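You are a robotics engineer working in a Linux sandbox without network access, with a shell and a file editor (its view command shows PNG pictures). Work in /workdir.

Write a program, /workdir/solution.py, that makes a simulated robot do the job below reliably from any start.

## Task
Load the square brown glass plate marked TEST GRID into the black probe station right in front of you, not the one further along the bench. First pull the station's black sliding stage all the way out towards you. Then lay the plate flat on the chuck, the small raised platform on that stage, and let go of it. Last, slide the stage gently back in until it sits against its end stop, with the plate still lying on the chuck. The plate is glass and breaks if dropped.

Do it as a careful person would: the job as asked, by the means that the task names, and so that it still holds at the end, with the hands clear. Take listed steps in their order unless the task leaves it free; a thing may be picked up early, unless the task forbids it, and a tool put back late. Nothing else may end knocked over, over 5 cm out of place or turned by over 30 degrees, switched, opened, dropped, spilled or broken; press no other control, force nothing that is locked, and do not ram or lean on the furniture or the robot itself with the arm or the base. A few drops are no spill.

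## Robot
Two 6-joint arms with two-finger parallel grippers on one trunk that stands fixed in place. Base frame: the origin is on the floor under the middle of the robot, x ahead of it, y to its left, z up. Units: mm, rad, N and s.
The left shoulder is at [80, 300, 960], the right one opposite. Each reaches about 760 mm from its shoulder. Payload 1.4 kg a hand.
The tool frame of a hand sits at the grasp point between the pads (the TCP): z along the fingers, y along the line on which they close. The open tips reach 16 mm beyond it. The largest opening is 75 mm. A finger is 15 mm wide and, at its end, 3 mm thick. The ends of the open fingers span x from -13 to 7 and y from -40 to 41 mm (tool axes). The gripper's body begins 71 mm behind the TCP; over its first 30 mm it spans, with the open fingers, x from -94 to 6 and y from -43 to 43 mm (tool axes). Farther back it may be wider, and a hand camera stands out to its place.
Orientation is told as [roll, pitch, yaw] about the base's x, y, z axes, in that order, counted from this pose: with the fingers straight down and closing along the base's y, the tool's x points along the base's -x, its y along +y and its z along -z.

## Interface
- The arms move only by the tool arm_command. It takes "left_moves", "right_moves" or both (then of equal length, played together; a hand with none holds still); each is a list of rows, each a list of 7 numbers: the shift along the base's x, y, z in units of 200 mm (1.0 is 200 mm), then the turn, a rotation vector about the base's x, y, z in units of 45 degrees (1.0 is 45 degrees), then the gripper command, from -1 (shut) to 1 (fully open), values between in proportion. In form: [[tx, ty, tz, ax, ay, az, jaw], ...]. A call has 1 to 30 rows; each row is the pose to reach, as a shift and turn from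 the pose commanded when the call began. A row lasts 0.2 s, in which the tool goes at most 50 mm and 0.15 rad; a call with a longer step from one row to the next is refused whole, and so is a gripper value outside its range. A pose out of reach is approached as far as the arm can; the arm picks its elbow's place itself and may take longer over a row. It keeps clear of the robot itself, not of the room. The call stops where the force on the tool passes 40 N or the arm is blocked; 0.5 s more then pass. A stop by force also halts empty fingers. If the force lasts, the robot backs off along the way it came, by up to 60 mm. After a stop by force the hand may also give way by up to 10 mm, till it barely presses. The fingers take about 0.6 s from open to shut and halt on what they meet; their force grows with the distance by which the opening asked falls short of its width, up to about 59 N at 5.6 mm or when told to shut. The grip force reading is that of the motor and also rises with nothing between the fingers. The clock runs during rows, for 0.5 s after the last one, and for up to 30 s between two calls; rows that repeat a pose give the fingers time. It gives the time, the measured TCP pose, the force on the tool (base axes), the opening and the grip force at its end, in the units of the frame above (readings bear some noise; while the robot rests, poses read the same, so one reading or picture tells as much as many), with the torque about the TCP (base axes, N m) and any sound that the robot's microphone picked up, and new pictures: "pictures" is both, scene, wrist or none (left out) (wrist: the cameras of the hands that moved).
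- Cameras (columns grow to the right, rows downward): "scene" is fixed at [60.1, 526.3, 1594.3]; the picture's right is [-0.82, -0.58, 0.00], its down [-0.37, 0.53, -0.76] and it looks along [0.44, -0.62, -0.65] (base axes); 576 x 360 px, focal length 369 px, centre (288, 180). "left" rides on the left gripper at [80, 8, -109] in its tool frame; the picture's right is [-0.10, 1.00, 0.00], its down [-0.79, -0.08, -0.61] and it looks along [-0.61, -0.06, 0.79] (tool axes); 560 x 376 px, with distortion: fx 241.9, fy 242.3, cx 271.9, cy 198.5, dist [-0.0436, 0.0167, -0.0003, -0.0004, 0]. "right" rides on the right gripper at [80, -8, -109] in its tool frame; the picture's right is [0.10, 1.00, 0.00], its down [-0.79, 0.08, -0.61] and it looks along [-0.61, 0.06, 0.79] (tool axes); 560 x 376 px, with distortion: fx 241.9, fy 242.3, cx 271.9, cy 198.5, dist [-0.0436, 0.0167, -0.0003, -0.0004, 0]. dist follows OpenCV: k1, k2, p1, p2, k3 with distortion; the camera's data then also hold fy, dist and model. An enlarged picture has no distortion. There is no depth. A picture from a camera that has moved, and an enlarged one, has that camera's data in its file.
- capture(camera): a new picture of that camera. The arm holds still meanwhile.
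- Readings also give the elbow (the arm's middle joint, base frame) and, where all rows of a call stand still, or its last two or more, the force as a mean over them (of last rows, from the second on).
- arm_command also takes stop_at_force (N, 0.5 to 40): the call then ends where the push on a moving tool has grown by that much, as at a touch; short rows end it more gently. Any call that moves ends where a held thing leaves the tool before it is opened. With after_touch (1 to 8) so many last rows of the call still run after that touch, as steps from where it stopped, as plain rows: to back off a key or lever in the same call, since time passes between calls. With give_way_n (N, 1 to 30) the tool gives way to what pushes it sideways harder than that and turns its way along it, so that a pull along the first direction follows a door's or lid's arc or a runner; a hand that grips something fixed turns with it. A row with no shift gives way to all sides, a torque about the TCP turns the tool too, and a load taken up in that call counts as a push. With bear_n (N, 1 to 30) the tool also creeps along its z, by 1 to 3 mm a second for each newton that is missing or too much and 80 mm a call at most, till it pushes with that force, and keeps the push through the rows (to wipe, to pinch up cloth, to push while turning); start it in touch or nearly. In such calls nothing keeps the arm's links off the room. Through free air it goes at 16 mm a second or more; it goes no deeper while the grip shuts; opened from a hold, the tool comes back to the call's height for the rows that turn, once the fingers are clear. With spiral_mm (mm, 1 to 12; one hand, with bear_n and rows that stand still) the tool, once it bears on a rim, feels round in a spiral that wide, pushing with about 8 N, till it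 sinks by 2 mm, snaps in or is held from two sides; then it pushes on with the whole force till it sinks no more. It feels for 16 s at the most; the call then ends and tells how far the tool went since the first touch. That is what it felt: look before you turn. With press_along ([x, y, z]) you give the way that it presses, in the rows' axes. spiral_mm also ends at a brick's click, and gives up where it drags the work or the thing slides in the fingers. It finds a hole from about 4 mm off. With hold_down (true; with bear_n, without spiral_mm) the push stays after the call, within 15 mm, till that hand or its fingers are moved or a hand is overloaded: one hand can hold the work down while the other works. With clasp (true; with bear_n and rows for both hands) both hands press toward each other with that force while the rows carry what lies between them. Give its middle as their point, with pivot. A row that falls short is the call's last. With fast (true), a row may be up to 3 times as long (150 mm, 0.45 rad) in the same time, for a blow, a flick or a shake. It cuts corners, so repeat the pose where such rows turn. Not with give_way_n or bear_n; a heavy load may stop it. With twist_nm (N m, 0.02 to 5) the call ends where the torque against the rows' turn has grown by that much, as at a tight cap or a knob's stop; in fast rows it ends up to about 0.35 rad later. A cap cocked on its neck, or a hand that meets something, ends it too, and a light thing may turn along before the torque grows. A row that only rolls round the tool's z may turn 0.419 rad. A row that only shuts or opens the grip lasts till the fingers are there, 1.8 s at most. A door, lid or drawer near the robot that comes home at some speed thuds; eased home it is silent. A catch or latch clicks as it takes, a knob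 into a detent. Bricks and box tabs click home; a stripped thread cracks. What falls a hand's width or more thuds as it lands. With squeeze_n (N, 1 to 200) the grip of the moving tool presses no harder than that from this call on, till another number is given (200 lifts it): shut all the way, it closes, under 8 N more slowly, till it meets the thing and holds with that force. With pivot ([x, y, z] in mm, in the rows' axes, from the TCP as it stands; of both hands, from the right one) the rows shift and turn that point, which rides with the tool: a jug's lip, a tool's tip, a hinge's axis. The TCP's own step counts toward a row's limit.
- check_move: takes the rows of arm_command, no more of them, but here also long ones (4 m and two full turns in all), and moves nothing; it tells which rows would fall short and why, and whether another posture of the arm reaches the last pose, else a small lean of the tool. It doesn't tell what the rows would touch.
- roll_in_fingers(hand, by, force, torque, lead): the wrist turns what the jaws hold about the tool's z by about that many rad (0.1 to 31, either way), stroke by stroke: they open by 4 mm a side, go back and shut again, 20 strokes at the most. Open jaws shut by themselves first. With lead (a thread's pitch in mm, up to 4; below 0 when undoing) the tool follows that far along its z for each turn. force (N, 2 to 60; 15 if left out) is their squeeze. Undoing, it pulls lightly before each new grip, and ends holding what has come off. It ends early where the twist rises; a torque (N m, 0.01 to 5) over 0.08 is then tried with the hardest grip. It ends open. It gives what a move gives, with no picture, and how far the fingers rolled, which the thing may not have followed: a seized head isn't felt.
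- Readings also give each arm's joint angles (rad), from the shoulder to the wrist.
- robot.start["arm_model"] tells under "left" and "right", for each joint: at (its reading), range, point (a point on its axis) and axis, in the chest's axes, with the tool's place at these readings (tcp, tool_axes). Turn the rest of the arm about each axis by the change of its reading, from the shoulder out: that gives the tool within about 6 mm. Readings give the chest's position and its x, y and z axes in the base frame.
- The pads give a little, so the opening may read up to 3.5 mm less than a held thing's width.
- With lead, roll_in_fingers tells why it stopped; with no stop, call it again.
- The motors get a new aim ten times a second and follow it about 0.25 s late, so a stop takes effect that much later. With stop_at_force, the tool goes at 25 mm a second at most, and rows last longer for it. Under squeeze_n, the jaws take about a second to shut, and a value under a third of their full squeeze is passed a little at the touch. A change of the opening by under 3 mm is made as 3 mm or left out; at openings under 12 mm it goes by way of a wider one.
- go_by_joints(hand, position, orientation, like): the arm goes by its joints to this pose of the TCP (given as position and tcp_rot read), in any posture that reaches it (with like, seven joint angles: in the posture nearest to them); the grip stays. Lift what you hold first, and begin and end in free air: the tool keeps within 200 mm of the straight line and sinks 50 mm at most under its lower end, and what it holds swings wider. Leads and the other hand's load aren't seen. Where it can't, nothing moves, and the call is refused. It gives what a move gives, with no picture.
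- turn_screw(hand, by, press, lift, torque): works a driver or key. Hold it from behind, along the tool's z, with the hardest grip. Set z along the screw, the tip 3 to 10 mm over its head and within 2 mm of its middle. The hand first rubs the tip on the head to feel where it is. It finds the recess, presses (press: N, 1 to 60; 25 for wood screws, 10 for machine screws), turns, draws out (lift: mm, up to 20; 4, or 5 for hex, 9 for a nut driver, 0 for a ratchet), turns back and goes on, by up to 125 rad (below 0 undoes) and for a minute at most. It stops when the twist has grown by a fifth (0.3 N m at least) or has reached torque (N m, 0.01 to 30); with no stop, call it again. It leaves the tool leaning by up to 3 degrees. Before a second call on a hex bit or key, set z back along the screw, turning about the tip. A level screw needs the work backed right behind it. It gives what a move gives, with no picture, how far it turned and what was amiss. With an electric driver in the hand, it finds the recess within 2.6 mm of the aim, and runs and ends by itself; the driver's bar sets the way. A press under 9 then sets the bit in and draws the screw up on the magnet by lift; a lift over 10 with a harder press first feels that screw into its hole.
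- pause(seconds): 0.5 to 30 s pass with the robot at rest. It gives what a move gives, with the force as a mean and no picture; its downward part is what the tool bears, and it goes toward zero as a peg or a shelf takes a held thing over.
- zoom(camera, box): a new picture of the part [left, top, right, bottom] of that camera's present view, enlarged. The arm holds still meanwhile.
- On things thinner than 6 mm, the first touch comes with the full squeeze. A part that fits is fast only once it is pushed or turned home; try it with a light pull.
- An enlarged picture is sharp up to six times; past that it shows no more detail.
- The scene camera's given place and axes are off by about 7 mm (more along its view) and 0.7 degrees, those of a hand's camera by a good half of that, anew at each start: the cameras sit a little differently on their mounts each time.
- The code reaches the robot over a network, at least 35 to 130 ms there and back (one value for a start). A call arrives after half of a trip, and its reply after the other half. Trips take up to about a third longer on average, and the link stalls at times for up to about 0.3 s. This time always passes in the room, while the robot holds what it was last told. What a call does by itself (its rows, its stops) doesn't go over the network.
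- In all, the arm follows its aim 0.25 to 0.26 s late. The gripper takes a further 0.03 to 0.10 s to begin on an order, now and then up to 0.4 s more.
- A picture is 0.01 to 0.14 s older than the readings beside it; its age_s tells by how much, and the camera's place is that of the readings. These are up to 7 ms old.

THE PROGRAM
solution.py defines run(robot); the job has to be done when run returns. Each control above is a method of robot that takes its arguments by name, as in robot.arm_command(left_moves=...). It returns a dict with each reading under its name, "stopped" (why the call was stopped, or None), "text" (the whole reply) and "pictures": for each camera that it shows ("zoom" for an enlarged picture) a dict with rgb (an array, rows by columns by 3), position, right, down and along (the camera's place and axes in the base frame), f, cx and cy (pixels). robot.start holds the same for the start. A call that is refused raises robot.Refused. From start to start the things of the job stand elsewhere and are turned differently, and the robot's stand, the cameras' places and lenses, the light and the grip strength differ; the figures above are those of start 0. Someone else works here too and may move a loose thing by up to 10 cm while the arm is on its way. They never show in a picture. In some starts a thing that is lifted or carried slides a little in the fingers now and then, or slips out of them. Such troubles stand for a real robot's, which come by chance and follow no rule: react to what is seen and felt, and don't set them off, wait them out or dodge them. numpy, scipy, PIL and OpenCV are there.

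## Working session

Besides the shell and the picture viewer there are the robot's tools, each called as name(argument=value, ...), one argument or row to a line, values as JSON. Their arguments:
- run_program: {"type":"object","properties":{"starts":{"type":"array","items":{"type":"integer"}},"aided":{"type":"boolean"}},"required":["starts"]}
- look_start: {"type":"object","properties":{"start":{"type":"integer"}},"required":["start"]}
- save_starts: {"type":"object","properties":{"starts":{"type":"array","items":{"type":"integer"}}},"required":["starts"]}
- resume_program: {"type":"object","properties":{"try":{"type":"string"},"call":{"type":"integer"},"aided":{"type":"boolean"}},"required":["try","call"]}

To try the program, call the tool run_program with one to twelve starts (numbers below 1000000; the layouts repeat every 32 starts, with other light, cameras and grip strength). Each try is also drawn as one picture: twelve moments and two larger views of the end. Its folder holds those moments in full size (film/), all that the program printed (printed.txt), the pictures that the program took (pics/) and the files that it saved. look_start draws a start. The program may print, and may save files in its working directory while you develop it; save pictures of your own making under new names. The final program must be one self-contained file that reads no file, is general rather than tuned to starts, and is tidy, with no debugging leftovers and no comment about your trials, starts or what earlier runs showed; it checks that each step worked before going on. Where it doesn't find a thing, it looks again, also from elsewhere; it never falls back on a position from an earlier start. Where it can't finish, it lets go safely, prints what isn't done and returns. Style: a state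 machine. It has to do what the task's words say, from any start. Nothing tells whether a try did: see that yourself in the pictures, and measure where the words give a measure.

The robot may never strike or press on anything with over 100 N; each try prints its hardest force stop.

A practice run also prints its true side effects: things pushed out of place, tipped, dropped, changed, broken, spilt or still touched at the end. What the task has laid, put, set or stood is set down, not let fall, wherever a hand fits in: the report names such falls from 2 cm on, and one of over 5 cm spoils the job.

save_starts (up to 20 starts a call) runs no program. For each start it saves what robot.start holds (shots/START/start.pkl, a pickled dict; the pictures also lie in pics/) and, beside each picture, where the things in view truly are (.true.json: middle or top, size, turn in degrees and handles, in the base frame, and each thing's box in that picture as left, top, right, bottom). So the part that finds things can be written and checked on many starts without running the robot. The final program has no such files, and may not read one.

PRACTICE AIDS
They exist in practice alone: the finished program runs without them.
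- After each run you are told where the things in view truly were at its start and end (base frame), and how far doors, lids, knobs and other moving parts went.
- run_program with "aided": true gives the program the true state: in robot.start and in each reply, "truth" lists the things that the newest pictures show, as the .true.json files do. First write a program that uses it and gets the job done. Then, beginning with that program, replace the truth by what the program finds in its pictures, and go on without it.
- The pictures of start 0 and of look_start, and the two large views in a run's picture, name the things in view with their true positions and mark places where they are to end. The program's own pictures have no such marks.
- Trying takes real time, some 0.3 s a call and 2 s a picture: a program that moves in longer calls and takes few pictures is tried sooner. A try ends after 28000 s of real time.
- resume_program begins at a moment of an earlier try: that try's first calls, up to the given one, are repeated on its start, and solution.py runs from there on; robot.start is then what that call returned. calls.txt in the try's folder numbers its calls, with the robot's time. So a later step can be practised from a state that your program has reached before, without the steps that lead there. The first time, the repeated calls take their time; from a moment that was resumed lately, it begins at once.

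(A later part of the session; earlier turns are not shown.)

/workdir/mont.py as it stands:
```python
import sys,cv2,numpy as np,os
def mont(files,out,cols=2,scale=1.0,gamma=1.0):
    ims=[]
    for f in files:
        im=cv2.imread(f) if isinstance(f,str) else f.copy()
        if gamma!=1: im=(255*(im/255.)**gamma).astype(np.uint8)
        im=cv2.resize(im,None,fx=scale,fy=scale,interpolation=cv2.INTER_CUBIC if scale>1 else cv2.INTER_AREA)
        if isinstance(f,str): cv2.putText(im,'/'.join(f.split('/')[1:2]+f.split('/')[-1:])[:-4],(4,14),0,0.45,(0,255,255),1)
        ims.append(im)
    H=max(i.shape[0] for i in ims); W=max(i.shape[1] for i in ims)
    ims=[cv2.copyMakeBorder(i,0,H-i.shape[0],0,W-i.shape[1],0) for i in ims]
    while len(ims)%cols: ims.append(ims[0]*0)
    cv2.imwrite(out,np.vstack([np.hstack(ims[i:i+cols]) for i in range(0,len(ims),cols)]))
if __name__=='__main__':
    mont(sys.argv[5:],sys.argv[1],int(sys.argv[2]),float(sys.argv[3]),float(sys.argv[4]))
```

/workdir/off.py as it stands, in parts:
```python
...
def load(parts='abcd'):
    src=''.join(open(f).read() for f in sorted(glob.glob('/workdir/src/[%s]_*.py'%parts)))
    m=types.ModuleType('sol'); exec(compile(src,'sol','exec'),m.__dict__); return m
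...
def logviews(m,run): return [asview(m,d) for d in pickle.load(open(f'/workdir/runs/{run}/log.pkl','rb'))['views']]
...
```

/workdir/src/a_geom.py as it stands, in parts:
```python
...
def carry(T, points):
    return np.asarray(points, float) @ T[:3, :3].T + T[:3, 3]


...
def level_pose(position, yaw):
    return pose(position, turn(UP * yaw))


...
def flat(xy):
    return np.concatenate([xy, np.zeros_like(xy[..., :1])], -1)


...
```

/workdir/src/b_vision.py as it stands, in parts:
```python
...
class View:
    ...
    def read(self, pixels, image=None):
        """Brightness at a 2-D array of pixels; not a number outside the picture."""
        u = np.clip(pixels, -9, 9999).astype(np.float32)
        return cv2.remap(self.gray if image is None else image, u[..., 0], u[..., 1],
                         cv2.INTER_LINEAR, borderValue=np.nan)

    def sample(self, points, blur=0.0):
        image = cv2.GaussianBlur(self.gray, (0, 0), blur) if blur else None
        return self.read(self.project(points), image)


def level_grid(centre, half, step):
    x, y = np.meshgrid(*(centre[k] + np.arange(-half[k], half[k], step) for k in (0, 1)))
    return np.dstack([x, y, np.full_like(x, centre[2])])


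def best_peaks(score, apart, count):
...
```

```bash
cd /workdir && cat dbg.py mk.sh off.py vw.py sm.py; cat runs/016_start6/notes.txt | head -150
```

```text
# ---- development aids
import pickle as _pk, traceback as _tb
np.set_printoptions(precision=1, suppress=True, linewidth=200)
VIEWS = []
def note(*a):
    with open('notes.txt', 'a') as f:
        print(*a, file=f)
def _p(T):
    return None if T is None else '%s yaw %.1f tilt %s' % (T[:3, 3], np.degrees(yaw_of(T[:3, 0])), np.degrees(T[:2, 2]))
def _wrap(owner, name, after):
    f = getattr(owner, name) if not isinstance(owner, dict) else owner[name]
    def g(*a, **k):
        try:
            o = f(*a, **k)
        except Exception as e:
            note('  !', name, repr(e)[:200]); raise
        after(o, *a, **k); return o
    g.__name__ = name
    if isinstance(owner, dict): owner[name] = g
    else: setattr(owner, name, g)
def _keep(v):
    VIEWS.append(dict(rgb=v.rgb, pose=v.pose, focal=v.focal, centre=v.centre, radial=v.radial, name=v.source.name)); return len(VIEWS) - 1
def _played(o, A, aims, **k):
    d = difference(A.aim, A.read_pose())
    note('    .', A.name[0], len(aims), 't%.0f' % A.readings['time_s'], A.pose[:3, 3], 'lag', d[:3], np.degrees(d[3:]), 'F', A.reading('ft_force'), 'gap', A.reading('finger_gap'), A.reading('finger_force'), [k for k in A.readings if 'sound' in k or 'hear' in k] and {k: A.readings.pop(k) for k in list(A.readings) if 'sound' in k or 'hear' in k} or '')
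_wrap(Arm, 'play', _played)
_wrap(Camera, 'capture', lambda o, c: note('  capture', c.name, 'v%d' % _keep(o)))
_wrap(Arm, 'go_look', lambda o, A, p, v: o or note('  unreachable', A.name, v))
_wrap(Arm, 'creep', lambda o, A, *a, **k: note('  creep', o, a[1:]))
_G = globals()
_wrap(_G, 'plate_in_camera', lambda o, v, n, y=None: note('  plate', v.source.name, 'v%d' % _keep(v), _p(None if o is None else v.pose @ o), n if o is None else ''))
_wrap(_G, 'chuck_pose', lambda o, v, n: note('  chuck', v.source.name, 'v%d' % _keep(v), _p(o), n if o is None else ''))
_wrap(_G, 'bench_edge', lambda o, v, n: note('  edge', _p(o)))
_wrap(Calibration, 'add', lambda o, c, *a: note('  cal %.0f' % c.fit(c.places)['cost'], c.places))
_wrap(Job, 'pressing_pose', lambda o, j: note('  press', o[0][:3, 3], o[1], 'yaw %.0f dip %.0f' % (np.degrees(yaw_of(o[0][:3, 2])), np.degrees(np.arcsin(-o[0][2, 2]))), j.offer_misses()[0], np.degrees(j.offer_misses()[1]).round(), len(j.stroke(*o))))
_wrap(Job, 'measure_hold', lambda o, j, *a: note('  held', j.held[:3, 3], 'normal', np.degrees(j.held[[0, 2], 2])))
_wrap(Job, 'handle_grip', lambda o, j, *a: note('  handle', o[:3, 3], 'dip %.0f' % np.degrees(np.arcsin(-o[2, 2]))))
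for _n in [n for n in list(vars(Job))[list(vars(Job)).index('raise_hands'):] if not n.startswith('_') and n != 'run']:
    _wrap(Job, _n, lambda o, j, *a, _n=_n: note('== done', _n, 't%.0f' % j.left.readings['time_s'], 'out %.1f' % j.out, '' if j.laid is None else j.laid[:3, 3]))
def run(robot):
    job = Job(robot)
    try:
        job.run()
    finally:
        for a in (job.left, job.right, job.scene): note('errors', a.name, a.errors[:3], np.degrees(a.errors[3:]))
        _pk.dump(dict(views=VIEWS, sightings=[(v.source.name, v.joints, v.given, s) for v, s in job.calibration.sightings], start={k: v for k, v in robot.start.items()}), open('log.pkl', 'wb'))
#!/bin/sh
cd /workdir; if [ "$1" = final ]; then cat src/[abcd]_*.py > solution.py; else cat src/[abcd]_*.py dbg.py > solution.py; fi; python3 -c "import solution"
import pickle, numpy as np, types, glob
ns={}
def load(parts='abcd'):
    src=''.join(open(f).read() for f in sorted(glob.glob('/workdir/src/[%s]_*.py'%parts)))
    m=types.ModuleType('sol'); exec(compile(src,'sol','exec'),m.__dict__); return m
class Fake:
    def __init__(s,n=0): s.start=pickle.load(open(f'/workdir/shots/{n}/start.pkl','rb'))
def arms(m,n=0):
    r=Fake(n); rd=dict(r.start); return m.Arm(r,'left',rd),m.Arm(r,'right',rd)
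np.set_printoptions(precision=2,suppress=True,linewidth=200)
def asview(m,d):
    v=m.View.__new__(m.View)
    class Src:
        errors=None; name=d['name']
        def camera_pose(s,view,e): return d['pose']
    v.source=Src(); v.rgb=d['rgb']; v.gray=d['rgb'].astype(np.float32).mean(2); v.focal=d['focal']; v.centre=d['centre']; v.radial=d['radial']
    return v
def logviews(m,run): return [asview(m,d) for d in pickle.load(open(f'/workdir/runs/{run}/log.pkl','rb'))['views']]
import json, cv2
def picview(m,f):
    j=json.load(open(f[:-4]+'.json')); j['rgb']=cv2.imread(f)[...,::-1].copy()
    class Src:
        errors=None; name=f
        def joints(s): return None
        def camera_pose(s,view,e): return view.given
    return m.View(j,Src())
import pickle,sys,cv2,numpy as np
from mont import mont
def views(run): return pickle.load(open(f'/workdir/runs/{run}/log.pkl','rb'))['views']
if __name__=='__main__':
    V=views(sys.argv[1]); idx=[int(i) for i in sys.argv[5:]]
    ims=[]
    for i in idx:
        im=V[i]['rgb'][...,::-1].copy(); im=(255*(im/255.)**float(sys.argv[4])).astype(np.uint8); cv2.putText(im,str(i),(4,14),0,0.5,(0,255,255),1); ims.append(im)
    mont(ims,'v/m.png',int(sys.argv[2]),float(sys.argv[3]))
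    print(len(V),[(i,v['name'],v['rgb'].shape[:2],int(v['focal'][0])) for i,v in enumerate(V)] if len(idx)==1 else '')
import sys,glob,re
for d in sorted(glob.glob('/workdir/runs/%s_*'%sys.argv[1])):
    L=open(d+'/notes.txt').read().split('\n'); print('##',d.split('/')[-1],open(d+'/printed.txt').read().strip().replace('\n',' | ')[:400])
    cal=[l for l in L if l.startswith('  cal')]
    print('  ',cal[-1].strip() if cal else '', 'misses',sum('None' in l for l in L if l.startswith(('  plate','  chuck'))),'presses',sum(l.startswith('  press') for l in L),'unreach',sum(l.startswith('  unreach') for l in L))
    print('  ',' '.join(re.sub(r' yaw.*','',l.strip())[6:] for l in L if l.startswith('  chuck')))
    print('  ',[l.strip() for l in L if l.startswith('  handle')][:1],[l.strip()[5:] for l in L if l.startswith('  held')][-1:],[l[8:] for l in L if l.startswith('== done check_home')])
    . l 4 t1 [ 333.5  278.9 1001.6] lag [-3.5  1.1 -1.6] [ 0.1  0.6 -0.1] F [1.1 1.2 0. ] gap 74.9 0.1 
    . r 4 t3 [ 344.3 -298.4  989.4] lag [-4.3 -1.6  0.6] [-0.3  0.1  0.1] F [4.  0.  1.1] gap 74.9 0.1 
== done raise_hands t3 out 0.0 
    . r 6 t5 [ 399.8 -300.9 1085.8] lag [0.2 0.9 4.2] [-0.  -1.2  0.2] F [2.1 1.9 1. ] gap 74.9 0.1 
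  capture right v0
  plate right v1 [ 567.2 -121.5  910.8] yaw 75.7 tilt [-2.3  0.1] 
  cal 1 [0]
    . r 9 t8 [ 398.2 -329.7 1068.5] lag [ 1.7 -0.2  1.5] [ 0.4 -0.3 -0. ] F [-3.5  3.3 -3.2] gap 74.9 0.2 
  plate right v2 [ 554.3 -119.5  901.3] yaw 74.8 tilt [-0.5 -0.2] 
  cal 3 [0, 0]
  unreachable right ([400, -400, 1040], 20, 0)
    . r 10 t11 [ 333.2 -518.  1076.9] lag [-3.3 -2.1  3.2] [-0.8 -0.3 -0.2] F [ 5.  -4.   5.9] gap 74.9 0.0 
  plate scene v3 [ 561.6 -138.2  884.3] yaw 73.8 tilt [-0.  -0.6] 
  cal 12 [0, 0, 0]
    . l 10 t14 [ 378.7  -28.1 1080.6] lag [ 1.3 -1.9 -0.6] [-0.2 -0.4  0.3] F [-4.5  5.9 -5. ] gap 74.9 0.0 
  plate left v4 [ 556.3 -142.9  924.1] yaw 74.6 tilt [-1.6  2.7] 
  cal 18 [0, 0, 0, 0]
    . l 8 t17 [ 369.3  -59.  1071.3] lag [ 0.7 -1.  -1.3] [ 0.5 -0.3 -0.1] F [-3.8  7.4 -5.1] gap 74.9 0.0 
  plate left v5 [ 553.7 -129.7  897.2] yaw 74.3 tilt [ 0.2 -0.6] 
  cal 23 [0, 0, 0, 0, 0]
    . l 12 t20 [ 398.9  -41.7 1035.9] lag [1.  1.9 4.2] [-0.5 -0.3 -0.1] F [ 3.  -4.6  2.3] gap 74.9 0.0 
  plate left v6 [ 554.7 -130.6  902.1] yaw 74.6 tilt [-0.3 -0.2] 
  cal 27 [0, 0, 0, 0, 0, 0]
    . l 5 t23 [ 330.9 -130.1 1022.2] lag [-0.9  0.  -2.3] [ 0.6 -0.4  0.3] F [ 0.1 -2.3  1.3] gap 74.9 0.2 
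  plate left v7 [ 552.6 -129.4  895.9] yaw 74.4 tilt [ 0.6 -0.3] 
  cal 32 [0, 0, 0, 0, 0, 0, 0]
    . l 10 t26 [ 339.2  197.9 1133.9] lag [ 0.9  2.1 -3.9] [ 0.6  0.4 -0.2] F [ 0.7 -2.6  2.8] gap 74.9 0.1 
    . r 13 t29 [ 370.9 -280.9 1012.9] lag [-0.9  0.9 -2.9] [ 0.2 -0.   0.8] F [-2.4  0.2 -1.5] gap 74.9 0.1 
  plate right v8 [ 551.4 -130.6  898.5] yaw 74.7 tilt [0.3 0.6] 
  cal 43 [0, 0, 0, 0, 0, 0, 0, 0]
    . r 8 t32 [ 399.1 -200.  1038.3] lag [ 0.8 -0.   1.7] [-0.6 -0.2  0.1] F [-2.3 -0.4 -1.2] gap 74.9 0.0 
  plate right v9 [ 554.7 -131.   903. ] yaw 74.2 tilt [ 0.1 -0.1] 
  cal 47 [0, 0, 0, 0, 0, 0, 0, 0, 0]
    . r 18 t37 [ 330.2 -519.9 1078.8] lag [-0.2 -0.1  1.2] [ 0.6  0.1 -0.4] F [-2.   2.8 -3.7] gap 74.9 0.0 
== done calibrate t37 out 0.0 
    . l 7 t39 [ 419.3  120.9 1331.4] lag [ 0.7 -0.9 -1.4] [0.5 0.2 0.2] F [ 0.5 -0.3  3.1] gap 74.9 0.1 
  capture left v10
  chuck left v11 [ 803.1   35.6 1103.8] yaw -0.3 tilt [0. 0.] 
== done find_station t39 out 0.0 
  handle [ 700.9   48.9 1002.8] dip 31
    . l 8 t42 [ 556.2   86.6 1091.1] lag [ 3.8 -1.6 -0.1] [-0.6 -0.2  0.3] F [-3.5  1.8 -0.3] gap 45.1 0.0 
    . l 6 t44 [ 661.9   59.  1032.1] lag [ 1.8 -0.6 -6. ] [ 0.7  0.6 -0.1] F [-10.2   5.   -2.6] gap 45.1 0.0 
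    . l 1 t45 [ 664.1   58.2 1024.7] lag [ 1.2 -0.3 -4.5] [ 0.5  0.4 -0.2] F [-10.8   6.3  -2.3] gap 45.1 0.3 
    . l 3 t46 [ 684.7   51.7 1014.3] lag [ 1.4  0.9 -7.1] [ 0.7  0.6 -0.3] F [-3.5  1.9 -1. ] gap 45.1 0.0 
    . l 2 t47 [ 701.6   47.2 1001.2] lag [ 1.   1.2 -4.4] [ 0.6  0.5 -0.3] F [-10.1   5.9  -2.6] gap 45.1 0.0 
    . l 1 t48 [702.1  48.3 994.8] lag [-0.3  1.9  3.8] [-0.3 -0.3 -0.3] F [ 5.9 -2.9  1.6] gap 45.1 0.0 
    . l 1 t49 [700.3  49.9 994.2] lag [ 0.   1.  12.5] [-0.7 -0.9  0.1] F [11.5 -6.1  2.6] gap 45.1 0.1 
    . l 1 t50 [ 700.5   48.2 1013.9] lag [0.7 1.6 1.3] [-0.  -0.1  0.4] F [ 9.4 -4.9  1.8] gap 45.1 0.1 
    . l 1 t51 [ 700.2   50.1 1004.8] lag [ 1.3  0.4 -0.6] [ 0.1 -0.   0.3] F [10.  -5.   2.3] gap 45.1 0.2 
    . l 1 t52 [ 700.4   49.5 1005.4] lag [ 1.9 -0.2 -3.3] [0.3 0.3 0.1] F [-10.5   5.4  -2.9] gap 45.1 0.1 
    . l 1 t52 [ 702.2   48.6 1006.5] lag [ 0.6  0.1 -7. ] [0.7 1.  0. ] F [-11.1   5.8  -2.5] gap 45.1 0.0 
    . l 3 t54 [ 700.6   48.4 1003.3] lag [ 2.1  0.4 -3.7] [ 0.3 -0.1 -0.1] F [-1.2 -0.4  2.1] gap 9.8 54.7 
    . l 20 t59 [ 532.3   47.7 1003.3] lag [-7.4  1.6 -4. ] [0.9 1.6 0.3] F [ 6.9 -2.2  0.6] gap 9.8 54.5 
    . l 2 t60 [ 529.5   47.7 1003.2] lag [-8.1  1.7 -3.9] [0.9 1.6 0.3] F [ 6.6 -2.7  0.6] gap 9.8 54.6 
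    . l 2 t61 [ 526.3   47.8 1003.5] lag [-8.4  1.6 -4.2] [0.9 1.7 0.2] F [ 9.  -5.   0.9] gap 9.8 55.5 
    . l 2 t62 [ 523.5   47.8 1003.5] lag [-9.1  1.6 -4.2] [0.9 1.6 0.2] F [ 7.4 -4.4  0.6] gap 9.8 55.2 
    . l 2 t63 [ 520.    47.6 1003.3] lag [-9.1  1.8 -4. ] [0.8 1.5 0.1] F [ 7.9 -4.6  0.3] gap 9.8 54.9 
    . l 2 t64 [ 516.1   47.7 1003.1] lag [-8.7  1.8 -3.8] [0.8 1.5 0.1] F [ 6.  -3.   0.1] gap 9.8 55.2 
    . l 2 t65 [ 512.3   47.7 1003.1] lag [-8.4  1.8 -3.8] [0.8 1.4 0.1] F [ 8.1 -4.   1.4] gap 9.8 54.7 
    . l 2 t66 [ 508.1   48.  1003.1] lag [-7.8  1.6 -3.8] [0.9 1.2 0.2] F [ 7.5 -4.   0.6] gap 9.8 54.7 
    . l 2 t67 [ 507.1   47.8 1003.3] lag [-10.2   1.8  -4. ] [0.9 1.4 0.1] F [ 8.4 -3.3  0.1] gap 9.8 55.0 
    . l 2 t68 [ 506.8   47.6 1003.4] lag [-13.4   1.9  -4.3] [1.  1.7 0.3] F [11.7 -3.7 -1.1] gap 9.8 54.8 
  creep True (3.5, np.float64(15.712666714833858), np.float64(33.71266671483386))
    . l 2 t69 [ 507.6   48.  1003.2] lag [-4.7 -0.4  2.2] [ 0.   0.5 -0. ] F [ 1.7  0.7 -0.5] gap 9.8 54.9 
    . l 3 t71 [504.9  48.6 999.9] lag [-2.2 -0.9  5.6] [-0.5 -0.3  0.1] F [ 2.   0.3 -0.7] gap 44.9 0.0 
    . l 3 t72 [ 481.2   50.7 1024.6] lag [-3.3  3.3  2.3] [-0.   0.2  0.3] F [ 2.5 -2.4  0. ] gap 44.9 0.0 
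    . l 2 t73 [ 447.1   57.1 1047.2] lag [-3.2  3.1  0.6] [0.3 0.4 0.4] F [ 3.6 -2.7  1.1] gap 44.9 0.1 
== done pull_stage t73 out 193.8 
    . l 9 t76 [ 418.4  121.2 1330.3] lag [ 1.7 -1.2 -0.3] [ 0.5  0.1 -0.3] F [-4.   0.8 -7.9] gap 44.9 0.2 
  chuck left v12 [ 614.8   38.1 1105.3] yaw -0.2 tilt [0. 0.] 
    . l 7 t78 [ 340.7  199.9 1131.3] lag [-0.8  0.1 -1.3] [-0.4 -0.2  0.2] F [ 1.7 -1.2  3.6] gap 44.9 0.0 
== done check_pulled t78 out 190.0 
    . r 12 t81 [ 399.5 -303.  1088.8] lag [0.5 3.1 1.1] [0.3 0.1 0.4] F [-1.9  0.1 -2. ] gap 74.9 0.1 
  plate right v13 [ 551.6 -127.7  900.8] yaw 74.5 tilt [0.1 0.1] 
  capture right v14
  edge [424.9 -84.1 898.8] yaw -19.0 tilt [0. 0.]
== done find_edge t81 out 190.0 
  press [ 530.1 -144.   917.2] 72.0 yaw -11 dip 46 [-139.1  -90.6    0. ] 19.0 8
    . r 11 t85 [ 525.7 -141.1  945.5] lag [-2.  -1.7 -6.5] [-0.7  0.5 -0.4] F [ 0.1 -0.1  1.5] gap 72.0 0.1 
    . r 1 t86 [ 523.  -143.3  936.3] lag [-0.8 -1.2 -5.6] [-0.5  0.4 -0.4] F [1.4 0.3 2.3] gap 72.0 0.1 
  plate right v15 [ 549.6 -130.4  901.9] yaw 74.0 tilt [-0.  -0.2] 
    . r 6 t88 [ 540.9 -139.1  917.9] lag [-10.4  -4.9 -21.3] [-1.2  3.6  0.1] F [2.7 2.4 3.7] gap 72.0 0.2 
  plate right v16 [ 552.5 -129.4  900.9] yaw 75.5 tilt [ 0.1 -0.3] 
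    . r 5 t90 [ 541.5 -138.6  919.1] lag [-0.5 -0.5  0.8] [0.1 0.2 0.1] F [-1.  -0.7  0.2] gap 72.0 0.1 
    . r 4 t91 [ 526.3 -137.9  954.4] lag [ 1.2  0.9 10.6] [ 0.5 -0.8 -0.2] F [-0.3 -1.  -3. ] gap 72.0 0.0 
== done slide_plate t91 out 190.0 
    . r 10 t94 [ 399.2 -301.  1088.9] lag [0.8 1.  1.1] [ 0.3 -0.1  0.1] F [-4.7  2.2 -5. ] gap 74.9 0.1 
  plate right v17 [ 555.7 -128.6  900.5] yaw 75.8 tilt [0.1 0.1] 
  capture right v18
  edge [ 492.2 -128.   898.5] yaw -0.5 tilt [0. 0.]
== done find_edge t94 out 190.0 
  press [ 536.8 -147.8  916.8] 72.0 yaw -3 dip 46 [-32.3 -86.7   0. ] 37.0 8
    . r 10 t97 [ 529.8 -147.4  946.2] lag [ 0.4 -0.1 -7.4] [-0.1  0.5 -0.4] F [1.7 0.5 2.5] gap 72.0 0.0 
    . r 1 t98 [ 529.8 -147.4  935.6] lag [ 1.4 -0.2 -6.1] [-0.1  0.1 -0.6] F [3.5 0.7 2.8] gap 72.0 0.1 
  plate right v19 [ 552.9 -128.7  902.1] yaw 75.5 tilt [-0.1 -0.2] 
    . r 6 t100 [ 546.2 -143.1  917.9] lag [ -9.   -4.7 -21.6] [-1.2  3.3 -0.2] F [1.5 0.9 3.9] gap 72.0 0.1 
  plate right v20 [ 555.7 -128.4  901.1] yaw 76.6 tilt [ 0.  -0.2] 
    . r 20 t105 [ 527.6 -232.3  915.2] lag [-12.2  -5.2 -19. ] [-0.5  4.3 -0.8] F [0.3 0.5 1.7] gap 72.0 0.0 
  plate right v21 [ 556.2 -129.   901.4] yaw 76.7 tilt [ 0. -0.] 
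    . r 5 t107 [ 528.2 -232.   916.4] lag [-0.5 -0.3  0.8] [ 0.   0.2 -0.2] F [2.  1.3 0.6] gap 72.0 0.1 
    . r 4 t109 [ 515.4 -240.4  953.1] lag [0.9 0.4 9.3] [ 0.  -1.   0.3] F [ 0.4  1.2 -2.2] gap 72.0 0.1 
== done slide_plate t109 out 190.0 
    . r 6 t111 [ 400.6 -300.1 1084.1] lag [-0.8  0.1  6. ] [ 0.1 -1.   0.4] F [-1.2  2.3 -4.7] gap 74.9 0.0 
  plate right v22 [ 559.1 -127.6  901.1] yaw 76.8 tilt [-0.   0.1] 
  capture right v23
  edge [ 492.6 -127.1  899.1] yaw -0.5 tilt [0. 0.]
== done find_edge t111 out 190.0 
  press [ 540.4 -147.   917.5] 72.0 yaw -2 dip 46 [-35.3 -87.6   0. ] 36.0 8
    . r 10 t114 [ 533.8 -145.3  945.7] lag [ 0.1 -1.5 -6.3] [-0.3  0.7 -0.3] F [-0.2 -0.2  2.5] gap 72.0 0.0 
    . r 1 t115 [ 534.3 -147.1  934.8] lag [ 0.1 -1.2 -3.7] [-0.4  0.4 -0.4] F [-3.5 -1.2 -0.1] gap 72.0 0.1 
  plate right v24 [ 556.3 -128.2  902. ] yaw 76.6 tilt [-0.  -0.2] 
    . r 6 t117 [ 549.4 -143.2  917.4] lag [ -8.6  -3.8 -20.4] [-1.   3.2 -0.1] F [-3.1 -1.4  2.6] gap 72.0 0.1 
  plate right v25 [ 559.2 -127.2  901.1] yaw 77.6 tilt [ 0.1 -0.2] 
    . r 5 t119 [ 549.3 -142.7  919. ] lag [ 0.1 -0.5  0.4] [ 0.1  0.1 -0. ] F [1.7 1.4 0.5] gap 72.0 0.1 
    . r 4 t120 [ 535.5 -144.   954.2] lag [ 0.2  1.  10.3] [ 0.3 -0.8 -0.3] F [-1.6 -1.9 -3.2] gap 72.0 0.1 
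== done slide_plate t120 out 190.0 
    . r 9 t123 [ 400.8 -300.  1089.8] lag [-0.8 -0.   0.1] [ 0.4 -0.2  0.5] F [-4.9  3.6 -6. ] gap 74.9 0.0 
  plate right v26 [ 562.4 -126.6  900.6] yaw 77.8 tilt [0.1 0.1] 
  capture right v27
  edge [ 492.4 -126.   898.6] yaw -0.5 tilt [0. 0.]
== done find_edge t123 out 190.0 
  press [ 543.9 -146.2  916.9] 72.0 yaw -1 dip 46 [-38.8 -88.7   0. ] 35.0 8
    . r 10 t126 [ 537.8 -145.2  946.4] lag [-0.4 -0.8 -7.6] [-0.5  0.7 -0.5] F [0.9 0.  2.8] gap 72.0 0.0 
    . r 1 t127 [ 538.2 -147.3  935.4] lag [-0.7  0.4 -6. ] [-0.3  0.3 -0.2] F [4.5 2.3 2.1] gap 72.0 0.0 
    . r 1 t128 [ 537.8 -145.9  934.2] lag [-0.7  0.3 -3.3] [-0.2  0.  -0.1] F [1.5 0.4 1.9] gap 72.0 0.1 
  plate right v28 [ 559.1 -124.9  902.2] yaw 77.8 tilt [-0.1 -0.2] 
    . r 6 t130 [ 554.7 -142.7  917.6] lag [-10.4  -3.4 -21.2] [-1.   3.7 -0.1] F [1.2 2.5 3.8] gap 72.0 0.1 
  plate right v29 [ 559.  -126.7  901.1] yaw 78.5 tilt [ 0.1 -0.3] 
    . r 5 t132 [ 555.4 -142.7  919.5] lag [-0.7 -0.   0.1] [0.1 0.3 0.2] F [5.1 3.2 0.6] gap 72.0 0.2 
    . r 4 t134 [ 540.3 -142.8  954.3] lag [ 0.8  0.1 10.5] [ 0.4 -1.  -0.3] F [-1.5 -0.7 -2.7] gap 72.0 0.1 
== done slide_plate t134 out 190.0 
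    . r 9 t136 [ 398.9 -300.1 1089.7] lag [1.1 0.1 0.2] [-0.   0.1  0.3] F [-3.7  3.4 -4.5] gap 74.9 0.2 
  plate right v30 [ 562.6 -126.   900.6] yaw 78.7 tilt [0.1 0.1] 
  capture right v31
  edge [ 492.1 -125.4  898.6] yaw -0.5 tilt [0. 0.]
== done find_edge t136 out 190.0 
  press [ 544.2 -145.8  917. ] 72.0 yaw -1 dip 46 [-39.3 -89.2   0. ] 34.0 8
    . r 9 t139 [ 536.8 -143.7  947.1] lag [ 1.  -2.  -8.3] [-0.5  0.9 -0.6] F [0.8 0.9 3.3] gap 72.0 0.0 
    . r 1 t140 [ 536.4 -145.8  930.7] lag [ 2.7 -1.9 -1.9] [-0.3  0.  -0.7] F [-2.8 -1.1 -1.1] gap 72.0 0.0 
    . r 1 t141 [ 537.1 -146.4  931.6] lag [ 3.8 -1.2  3.7] [-0.1 -0.7 -0.7] F [-2.2  0.2 -1.8] gap 72.0 0.0 
    . r 1 t142 [ 538.2 -146.4  933.9] lag [ 3.8 -0.5  6.8] [ 0.2 -1.1 -0.5] F [ 3.3  1.8 -1. ] gap 72.0 0.1 
    . r 1 t143 [ 539.1 -145.5  934.4] lag [ 2.9 -0.7  9.4] [ 0.4 -1.3 -0.4] F [ 0.3  0.2 -0.4] gap 72.0 0.1 
  plate right v32 [ 560.  -126.6  902.7] yaw 78.4 tilt [-0.1 -0.2] 
    . r 8 t145 [ 553.5 -141.6  917.4] lag [ -8.8  -4.1 -20.9] [-1.1  3.4  0.2] F [-3.  -0.6  4.4] gap 72.0 0.1 
  plate right v33 [ 559.3 -127.1  901. ] yaw 78.7 tilt [ 0.1 -0.3] 
    . r 5 t147 [ 552.9 -140.3  919. ] lag [ 0.6 -1.4  0.4] [ 0.   0.1 -0.2] F [ 2.1  0.7 -0.5] gap 72.0 0.0 
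    . r 4 t149 [ 539.1 -142.8  953.9] lag [ 0.8  1.1 10.6] [ 0.4 -0.9 -0.4] F [-0.8 -1.1 -2.1] gap 72.0 0.0 
== done slide_plate t149 out 190.0 
    . r 8 t151 [ 397.3 -301.3 1090.3] lag [ 2.7  1.3 -0.3] [0.4 0.  0.3] F [-4.4  2.9 -5. ] gap 74.9 0.1 
  plate right v34 [ 562.7 -126.2  900.5] yaw 78.8 tilt [0.  0.1] 
```

```bash
cd /workdir && grep -v '^    \. ' runs/016_start6/notes.txt | sed -n 60,140p | cut -c1-120; python3 vw.py 016_start6 3 1 0.8 14 18 19 20 21 23; ls runs/016_start6 runs/016_start6/film
```

```text
  press [ 543.9 -146.2  916.9] 72.0 yaw -1 dip 46 [-38.8 -88.7   0. ] 35.0 8
  plate right v28 [ 559.1 -124.9  902.2] yaw 77.8 tilt [-0.1 -0.2] 
  plate right v29 [ 559.  -126.7  901.1] yaw 78.5 tilt [ 0.1 -0.3] 
== done slide_plate t134 out 190.0 
  plate right v30 [ 562.6 -126.   900.6] yaw 78.7 tilt [0.1 0.1] 
  capture right v31
  edge [ 492.1 -125.4  898.6] yaw -0.5 tilt [0. 0.]
== done find_edge t136 out 190.0 
  press [ 544.2 -145.8  917. ] 72.0 yaw -1 dip 46 [-39.3 -89.2   0. ] 34.0 8
  plate right v32 [ 560.  -126.6  902.7] yaw 78.4 tilt [-0.1 -0.2] 
  plate right v33 [ 559.3 -127.1  901. ] yaw 78.7 tilt [ 0.1 -0.3] 
== done slide_plate t149 out 190.0 
  plate right v34 [ 562.7 -126.2  900.5] yaw 78.8 tilt [0.  0.1] 
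  capture right v35
  edge [ 491.7 -125.6  898.5] yaw -0.5 tilt [0. 0.]
== done find_edge t151 out 190.0 
  press [ 544.4 -146.   916.9] 72.0 yaw -1 dip 46 [-39.8 -89.1   0. ] 34.0 8
  plate right v36 [ 559.4 -125.   902. ] yaw 78.8 tilt [-0.1 -0.2] 
  plate right v37 [ 559.3 -126.3  901.4] yaw 79.7 tilt [ 0.1 -0.3] 
== done slide_plate t162 out 190.0 
  plate right v38 [ 562.7 -126.   900.4] yaw 79.9 tilt [0.1 0.1] 
  capture right v39
  edge [ 491.7 -125.3  898.4] yaw -0.5 tilt [0. 0.]
== done find_edge t164 out 190.0 
  press [ 544.6 -145.9  916.8] 72.0 yaw -0 dip 46 [-39.8 -89.3   0. ] 33.0 8
  plate right v40 [ 559.7 -125.3  901.7] yaw 79.7 tilt [-0.  -0.2] 
  plate right v41 [ 559.6 -125.8  901.3] yaw 80.9 tilt [ 0.1 -0.2] 
== done slide_plate t174 out 190.0 
  plate right v42 [ 563.3 -125.4  900.4] yaw 81.0 tilt [0.1 0.1] 
  capture right v43
  edge [ 492.8 -124.8  898.4] yaw -0.5 tilt [0. 0.]
== done find_edge t176 out 190.0 
  press [ 545.4 -145.6  916.8] 72.0 yaw 1 dip 46 [-39.3 -89.9   0. ] 31.0 8
  plate right v44 [ 559.8 -123.9  901.8] yaw 81.0 tilt [-0.  -0.2] 
  plate right v45 [ 559.9 -126.   901.3] yaw 81.5 tilt [ 0.1 -0.3] 
== done slide_plate t186 out 190.0 
  plate right v46 [ 563.3 -125.8  900.6] yaw 81.6 tilt [0.1 0.1] 
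  capture right v47
  edge [ 492.3 -125.2  898.6] yaw -0.5 tilt [0. 0.]
== done find_edge t188 out 190.0 
  press [ 545.6 -146.1  916.9] 72.0 yaw 1 dip 46 [-39.8 -89.5   0. ] 31.0 8
  plate right v48 [ 560.4 -125.6  902. ] yaw 81.4 tilt [-0.  -0.2] 
  plate right v49 [ 560.1 -126.3  901.1] yaw 82.2 tilt [ 0.1 -0.3] 
== done slide_plate t198 out 190.0 
  plate right v50 [ 563.5 -125.1  900.8] yaw 82.4 tilt [0.1 0.1] 
  capture right v51
  edge [ 492.5 -124.5  898.8] yaw -0.5 tilt [0. 0.]
== done find_edge t200 out 190.0 
  press [ 545.9 -145.6  917.1] 72.0 yaw 1 dip 46 [-39.8 -90.1   0. ] 30.0 8
  plate right v52 [ 559.9 -123.5  901.8] yaw 82.4 tilt [-0.1 -0.2] 
  plate right v53 [ 560.  -124.9  901.2] yaw 82.9 tilt [ 0.1 -0.3] 
== done slide_plate t209 out 190.0 
  plate right v54 [ 563.6 -125.1  900.9] yaw 83.0 tilt [0.  0.1] 
  capture right v55
  edge [ 493.1 -125.1  898.9] yaw 0.0 tilt [0. 0.]
== done find_edge t211 out 190.0 
  press [ 546.2 -145.8  917.3] 72.0 yaw 2 dip 46 [-38.5 -89.9   0. ] 30.0 8
  plate right v56 [ 560.2 -123.8  901.9] yaw 83.0 tilt [-0.  -0.2] 
  plate right v57 [ 560.1 -125.1  901.3] yaw 83.7 tilt [ 0.  -0.2] 
== done slide_plate t221 out 190.0 
  plate right v58 [ 563.7 -125.3  900.5] yaw 83.8 tilt [0.  0.1] 
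  capture right v59
  edge [ 493.2 -125.3  898.5] yaw 0.0 tilt [0. 0.]
== done find_edge t223 out 190.0 
  press [ 546.5 -146.1  916.9] 72.0 yaw 2 dip 46 [-38.5 -89.7   0. ] 29.0 8
  plate right v60 [ 560.4 -124.3  901.8] yaw 83.8 tilt [-0.  -0.2] 
  plate right v61 [ 560.2 -125.3  901.2] yaw 84.6 tilt [ 0.1 -0.3] 
== done slide_plate t233 out 190.0 
  plate right v62 [ 563.7 -124.5  900.8] yaw 84.7 tilt [0.1 0.1] 
  capture right v63
  edge [ 493.7 -124.5  898.8] yaw 0.0 tilt [0. 0.]
== done find_edge t235 out 190.0 
  press [ 546.7 -145.4  917.1] 72.0 yaw 3 dip 46 [-38.  -90.5   0. ] 28.0 8
  plate right v64 [ 560.6 -124.6  902. ] yaw 84.6 tilt [-0.  -0.2] 
  plate right v65 [ 560.4 -125.6  901.2] yaw 85.6 tilt [ 0.  -0.3] 
== done slide_plate t244 out 190.0 
  plate right v66 [ 563.9 -125.1  900.8] yaw 85.7 tilt [0.1 0.1] 
  capture right v67
  edge [ 493.4 -125.1  898.8] yaw 0.0 tilt [0. 0.]
== done find_edge t247 out 190.0 
  press [ 547.1 -146.2  917.2] 72.0 yaw 4 dip 46 [-38.5 -89.9   0. ] 27.0 8
70 
runs/016_start6:
calls.txt
film
film.png
log.pkl
notes.txt
pics
printed.txt
solution.py

runs/016_start6/film:
00_0s.png
01_17s.png
02_37s.png
03_59s.png
04_76s.png
05_94s.png
06_120s.png
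07_145s.png
08_174s.png
09_206s.png
10_243s.png
11_271s.png
```

View /workdir/v/m.png

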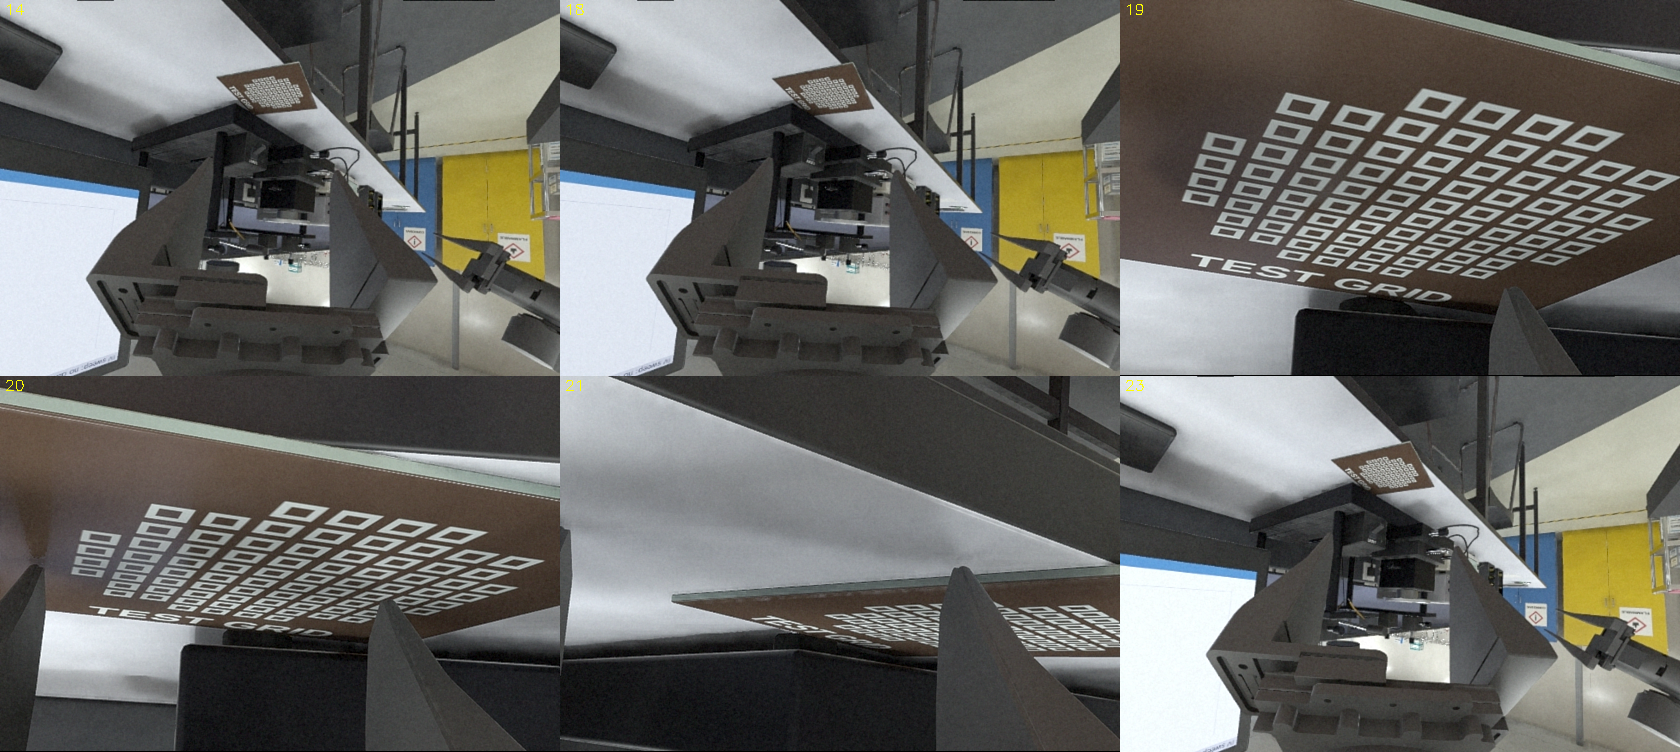

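```bash
cd /workdir && cat > dr.py <<'E'
import sys,glob,re,numpy as np
num=lambda s:[float(x) for x in re.findall(r'-?\d+\.?\d*',s)]
for pat in sys.argv[1:]:
  for d in sorted(glob.glob('/workdir/runs/%s*'%pat)):
    try: L=open(d+'/notes.txt').read().split('\n')
    except: continue
    print('##',d.split('/')[-1]); on=False
    for l in L:
        if l.startswith('  press'): on=True; hand=None; plate=None; print(l[:130]); last=None
        elif l.startswith('== done slide') or l.startswith('  !'): on=False; l.startswith('  !') and print(l[:120])
        elif on and l.startswith('    . r'):
            n=num(l[8:].replace(' t',' ')); last=(np.array(n[2:5]),n[5:8],n[8:11],n[11:14])
        elif on and l.startswith('  plate right') and 'None' not in l:
            n=num(l.split('[',1)[1]); p=np.array(n[:4])
            if hand is not None: print('     hand',(last[0]-hand).round(),'plate',(p-plate)[[0,1,3]].round(),'lag',last[1],last[2],'F',last[3])
            hand,plate=last[0],p
        elif l.startswith('  edge'): print(l[:50])
E
python3 dr.py 015 016_start5 016_start7 014 013 | cut -c1-150
```

```text
## 015_start22
  edge [ 462.7 -272.1  903.8] yaw 2.0 tilt [0. 0.]
  press [ 594.8 -267.7  922.7] 72.0 yaw -5 dip 52 [-99.2  18.7   0. ] 12.0 9
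     hand [ 10.  -1. -20.] plate [ 3. -1.  0.] lag [-4.6, 0.1, -17.5] [0.1, 2.2, 0.3] F [0.5, 0.1, 3.2]
     hand [-89.  16.  -3.] plate [-87.  16.   7.] lag [-18.9, 1.9, -13.8] [0.2, 4.6, 1.0] F [4.6, -0.7, 2.7]
     hand [-17.   3.  -0.] plate [-12.   2.   0.] lag [-18.5, 1.3, -13.6] [0.1, 4.6, 0.3] F [5.3, -0.8, 2.3]
     hand [-94. -52. 172.] plate [ 2. -2. -0.] lag [0.8, 1.0, 0.0] [0.5, 0.1, 0.6] F [-5.4, 2.7, -6.6]
## 016_start5
  edge [ 487.4 -218.6  902.5] yaw 0.5 tilt [0. 0.]
  press [ 549.6 -218.   921.5] 72.0 yaw 3 dip 52 [-28.5   0.3   0. ] 30.0 9
     hand [ 13.   2. -17.] plate [4. 1. 0.] lag [-6.2, -0.9, -19.9] [-0.3, 2.5, 0.3] F [0.1, -0.2, 3.2]
     hand [-16.  -2.   0.] plate [ -14.   -3. -345.] lag [-20.1, 4.8, -20.5] [-0.7, 5.0, 1.5] F [2.9, -1.9, 3.3]
     hand [-16.  -3.  -0.] plate [-17.  -6.   9.] lag [-18.2, 2.2, -20.1] [-0.9, 4.8, 0.7] F [-1.5, -1.8, 1.2]
  edge [ 377.7 -174.2  903.8] yaw -21.0 tilt [0. 0
  press [ 523.1 -229.7  922.7] 72.0 yaw -12 dip 52 [-133.7   -7.8    0. ] -16.0 9
     hand [ 11.   1. -18.] plate [ 6. -0.  2.] lag [-5.3, -2.4, -18.8] [-0.4, 2.2, -0.1] F [0.7, 0.8, 5.7]
  ! find_edge Trouble('the plate and the edge of the bench are not to be seen')
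  ! find_edge Trouble('the plate and the edge of the bench are not to be seen')
  ! find_edge Trouble('the plate and the edge of the bench are not to be seen')
  ! find_edge Trouble('the plate and the edge of the bench are not to be seen')
## 016_start7
  edge [ 503.2 -336.7  898.7] yaw 1.0 tilt [0. 0.]
  press [ 647.8 -334.4  917.6] 72.0 yaw -4 dip 52 [-112.5   84.8    0. ] 8.0 9
  ! slide_plate Trouble('the plate is no longer where it was')
  edge [ 503.8 -406.6  898.7] yaw 1.0 tilt [0. 0.]
  press [ 599.5 -405.1  917.6] 72.0 yaw -4 dip 52 [-64.7 155.5   0. ] 8.0 9
     hand [ 14.  -1. -18.] plate [ 8. -0.  0.] lag [-7.6, 0.6, -21.6] [0.5, 3.0, -0.2] F [1.4, 0.1, 4.3]
     hand [-52. 152.  -2.] plate [-55. 151.   1.] lag [-20.8, 5.8, -19.6] [0.1, 5.2, 0.9] F [4.3, -1.0, 3.3]
     hand [-9.  8. -0.] plate [-8.  7.  1.] lag [-22.2, 3.6, -19.3] [-0.0, 5.5, 0.8] F [4.9, -0.8, 3.9]
  edge [ 505.4 -249.8  899.8] yaw 0.0 tilt [0. 0.]
  ! creep Trouble('the left hand cannot reach its next pose')
  ! push_stage Trouble('the left hand cannot reach its next pose')
  ! creep Trouble('the left hand cannot reach its next pose')
  ! push_stage Trouble('the left hand cannot reach its next pose')
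  ! creep Trouble('the left hand cannot reach its next pose')
  ! push_stage Trouble('the left hand cannot reach its next pose')
  ! creep Trouble('the left hand cannot reach its next pose')
  ! push_stage Trouble('the left hand cannot reach its next pose')
## 014_start22
  edge [ 466.9 -260.2  902.7] yaw 2.5 tilt [0. 0.]
  press [ 599.4 -254.6  921.6] 72.0 yaw -4 dip 52 [-99.3   5.9   0. ] 11.0 9
  press [ 539.7 -193.2  923.1] 72.0 yaw -5 dip 52 [-41.1 -20.6   0. ] 12.0 9
     hand [-135. -107.  149.] plate [-14. -16.  -1.] lag [1.5, -0.0, 0.4] [0.5, 0.3, 0.5] F [-2.8, 2.4, -3.4]
  press [ 525.5 -207.3  922.9] 72.0 yaw -5 dip 52 [-26.9  -6.5   0. ] 13.0 9
     hand [-119.  -94.  151.] plate [ -9. -14.  10.] lag [0.9, 0.1, -0.5] [0.2, -0.0, 0.6] F [-5.6, 3.4, -5.8]
  press [ 516.4 -221.2  922.9] 72.0 yaw 1 dip 52 [-17.5   1.4   0. ] 3.0 9
     hand [-109.  -80.  150.] plate [2. 0. 1.] lag [-0.5, 1.4, -0.2] [0.6, -0.1, 0.4] F [-5.8, 3.3, -5.9]
  press [ 517.8 -220.7  922.9] 72.0 yaw 1 dip 52 [-19.    1.4   0. ] 3.0 9
     hand [-114.  -78.  147.] plate [-1. -2. -0.] lag [1.5, -1.2, 0.5] [0.3, 0.2, 0.6] F [-4.7, 1.1, -5.4]
  press [ 517.3 -221.7  922.9] 72.0 yaw 1 dip 52 [-18.4   1.4   0. ] 3.0 9
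     hand [-112.  -77.  147.] plate [-0. -1.  0.] lag [0.4, -1.6, 1.7] [0.4, 0.1, 0.5] F [-3.3, 1.6, -4.8]
  press [ 517.  -221.7  922.8] 72.0 yaw 1 dip 52 [-18.1   1.4   0. ] 2.0 9
     hand [-114.  -79.  145.] plate [ 0. -1. -0.] lag [1.0, 0.6, 1.2] [0.2, -0.2, 0.5] F [-4.5, 3.3, -6.7]
  press [ 516.7 -221.5  923. ] 72.0 yaw 1 dip 52 [-17.8   1.4   0. ] 3.0 9
     hand [-112.  -79.  147.] plate [-2. -1.  0.] lag [0.1, 0.1, 0.2] [0.3, 0.1, 0.3] F [-5.7, 2.0, -5.5]
  press [ 514.8 -221.   923. ] 72.0 yaw 1 dip 52 [-15.9   1.4   0. ] 2.0 9
     hand [-111.  -78.  145.] plate [ 2. -1.  1.] lag [1.6, -1.2, 2.3] [0.2, -0.0, 0.2] F [-4.5, 2.0, -5.6]
  press [ 516.8 -222.2  922.9] 72.0 yaw 2 dip 52 [-18.    1.4   0. ] 1.0 9
     hand [-114.  -75.  148.] plate [-1.  0.  0.] lag [1.0, -1.9, -0.8] [0.2, 0.3, 0.6] F [-4.1, 1.3, -4.5]
  press [ 516.1 -222.4  923.1] 72.0 yaw 2 dip 52 [-17.2   1.4   0. ] 2.0 9
     hand [-112.  -79.  148.] plate [ 1. -1.  0.] lag [0.6, 1.1, -0.6] [0.4, 0.2, 0.6] F [-1.8, 1.3, -1.9]
  press [ 517.2 -222.4  922.7] 72.0 yaw 2 dip 52 [-18.3   1.4   0. ] 1.0 9
     hand [-111.  -78.  146.] plate [ 1. -1.  1.] lag [-0.2, 1.0, 0.5] [0.4, 0.0, 0.5] F [-1.1, 2.5, -1.3]
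  press [ 518.3 -222.5  923. ] 72.0 yaw 2 dip 52 [-19.4   1.4   0. ] 1.0 9
     hand [-112.  -77.  149.] plate [-2. -2. -0.] lag [-0.2, -0.3, 0.7] [0.4, -0.1, 0.5] F [0.8, 1.7, 1.1]
  press [ 516.4 -222.5  923.1] 72.0 yaw 2 dip 52 [-17.5   1.4   0. ] 1.0 9
     hand [-112.  -77.  144.] plate [-0. -1. -0.] lag [0.8, -0.3, 1.7] [0.3, -0.1, 0.4] F [-3.6, 2.3, -3.9]
  press [ 515.7 -222.7  922.7] 72.0 yaw 2 dip 52 [-16.8   1.4   0. ] 1.0 9
     hand [-110.  -77.  147.] plate [ 2. -1.  0.] lag [-0.2, 0.1, 1.0] [0.2, -0.2, 0.4] F [-3.8, 2.4, -5.1]
  press [ 517.4 -222.3  923.4] 72.0 yaw 2 dip 52 [-18.5   1.4   0. ] 1.0 9
     hand [-113.  -77.  145.] plate [ 0. -0.  1.] lag [0.9, -0.8, 1.5] [0.3, 0.2, 0.6] F [-2.4, 1.4, -3.0]
## 013_start13
  edge [ 442.9 -234.5  902.5] yaw 0.5 tilt [0. 0.]
  press [ 577.  -233.8  921.4] yaw -16 dip 52 [-100.5    0.3    0. ] 28.0 9
     hand [-82.   2. -20.] plate [ -66.    2. -356.] lag [-18.7, 2.4, -17.6] [0.0, 5.1, 1.2] F [8.3, 0.2, 3.8]
     hand [-23. -30.  -0.] plate [-13. -24.   4.] lag [-20.4, 5.8, -17.5] [-0.1, 5.5, 1.2] F [2.0, -1.4, 2.0]
     hand [-72. -37. 169.] plate [-0. -2. -0.] lag [0.3, -2.5, -0.7] [-0.6, 0.4, -0.3] F [-3.5, 0.7, -3.6]
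  press [ 497.1 -258.2  921.1] yaw -12 dip 52 [-20.5   8.1   0. ] 21.0 9
     hand [ -3.  10. -20.] plate [ 4. 10. 10.] lag [-18.0, 2.6, -17.6] [0.1, 4.7, 1.5] F [5.4, 0.3, 2.9]
     hand [-23.  -2.   0.] plate [-16.   1.   3.] lag [-18.9, 3.5, -17.6] [-0.0, 5.2, 1.2] F [4.2, -0.9, 3.0]
     hand [-6. -8.  0.] plate [-2. -5.  0.] lag [-17.3, -6.4, -18.2] [-0.8, 5.1, -1.2] F [5.5, 2.3, 3.6]
     hand [-65. -39. 170.] plate [0. 1. 0.] lag [-0.1, -2.6, -1.2] [-0.2, 0.2, 0.1] F [-3.5, 0.6, -4.7]
  ! check_hold Trouble('the right camera does not find what should be at the chuck')
  ! lay_plate Trouble('the right camera does not find what should be at the chuck')
```

```bash
cd /workdir && cat > t29.py <<'E'
from off import *
import re
m=load(); from mont import mont
ims=[]
for d in sorted(glob.glob('runs/01[3-6]_*')):
    try: L=open(d+'/notes.txt').read().split('\n'); V=logviews(m,d[5:])
    except Exception as e: continue
    cnt=0
    for i,l in enumerate(L):
        if l.startswith('  edge') and L[i-1].startswith('  capture'):
            cnt+=1
            if cnt>2: break
            v=V[int(L[i-1].split('v')[-1])]
            pl=[x for x in L[:i] if x.startswith('  plate') and 'None' not in x][-1]
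            p=np.array([float(x) for x in pl.split('[')[1].split(']')[0].split()])-[0,0,2]
            depths=np.arange(-330.,-10); S=[]
            yaws=np.arange(-24,24.1,.5)
            for yaw in np.radians(yaws):
                grid=m.carry(m.level_pose(p,yaw),m.flat(np.dstack(np.meshgrid(depths,np.arange(-150.,151,6)))))
                top=np.log(v.sample(grid)+20)
                S.append(np.nan_to_num(top[:,4:]-top[:,:-4]).clip(-.5,.5).mean(0))
            S=np.array(S,np.float32)
            print(d,l[:45],[(yaws[r],round(p[0]+depths[2+c]),round(float(s),2)) for r,c,s in m.best_peaks(S,12,4)])
            g=m.level_grid(p-[100,0,0],(230,200),1.5); t=np.nan_to_num(v.sample(g)).astype(np.uint8)
            ims.append(cv2.cvtColor(t,cv2.COLOR_GRAY2BGR))
mont(ims,'v/m.png',5,1)
E
python3 t29.py | sed 's/np.float64//g'
```

```text
runs/013_start13   edge [ 442.9 -234.5  902.5] yaw 0.5 tilt [0 [((-1.0), 441, 0.33), ((-20.0), 329, 0.17), ((-6.5), 428, 0.11), ((1.0), 541, 0.1)]
runs/014_start22   edge [ 466.9 -260.2  902.7] yaw 2.5 tilt [0 [((2.0), 468, 0.36), ((-3.5), 454, 0.13), ((8.5), 463, 0.13), ((8.5), 477, 0.1)]
runs/015_start22   edge [ 462.7 -272.1  903.8] yaw 2.0 tilt [0 [((0.5), 462, 0.34), ((7.0), 460, 0.13), ((1.5), 447, 0.12), ((-5.0), 448, 0.12)]
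runs/016_start5   edge [ 487.4 -218.6  902.5] yaw 0.5 tilt [0 [((0.5), 487, 0.32), ((-22.0), 363, 0.28), ((-6.0), 482, 0.26), ((8.5), 507, 0.14)]
runs/016_start5   edge [ 377.7 -174.2  903.8] yaw -21.0 tilt  [((-21.0), 368, 0.3), ((-0.5), 488, 0.29), ((16.0), 456, 0.24), ((7.0), 476, 0.13)]
runs/016_start6   edge [424.9 -84.1 898.8] yaw -19.0 tilt [0. [((-19.0), 418, 0.4), ((0.0), 492, 0.37), ((-14.5), 365, 0.29), ((-8.0), 364, 0.25)]
runs/016_start6   edge [ 492.2 -128.   898.5] yaw -0.5 tilt [ [((-0.5), 492, 0.4), ((-18.5), 419, 0.38), ((-14.0), 367, 0.29), ((-7.5), 367, 0.2)]
runs/016_start7   edge [ 503.2 -336.7  898.7] yaw 1.0 tilt [0 [((0.0), 503, 0.5), ((-11.5), 472, 0.13), ((6.5), 499, 0.13), ((-5.5), 490, 0.11)]
runs/016_start7   edge [ 503.8 -406.6  898.7] yaw 1.0 tilt [0 [((0.0), 503, 0.5), ((16.0), 540, 0.14), ((6.5), 492, 0.13), ((-6.5), 503, 0.12)]
```

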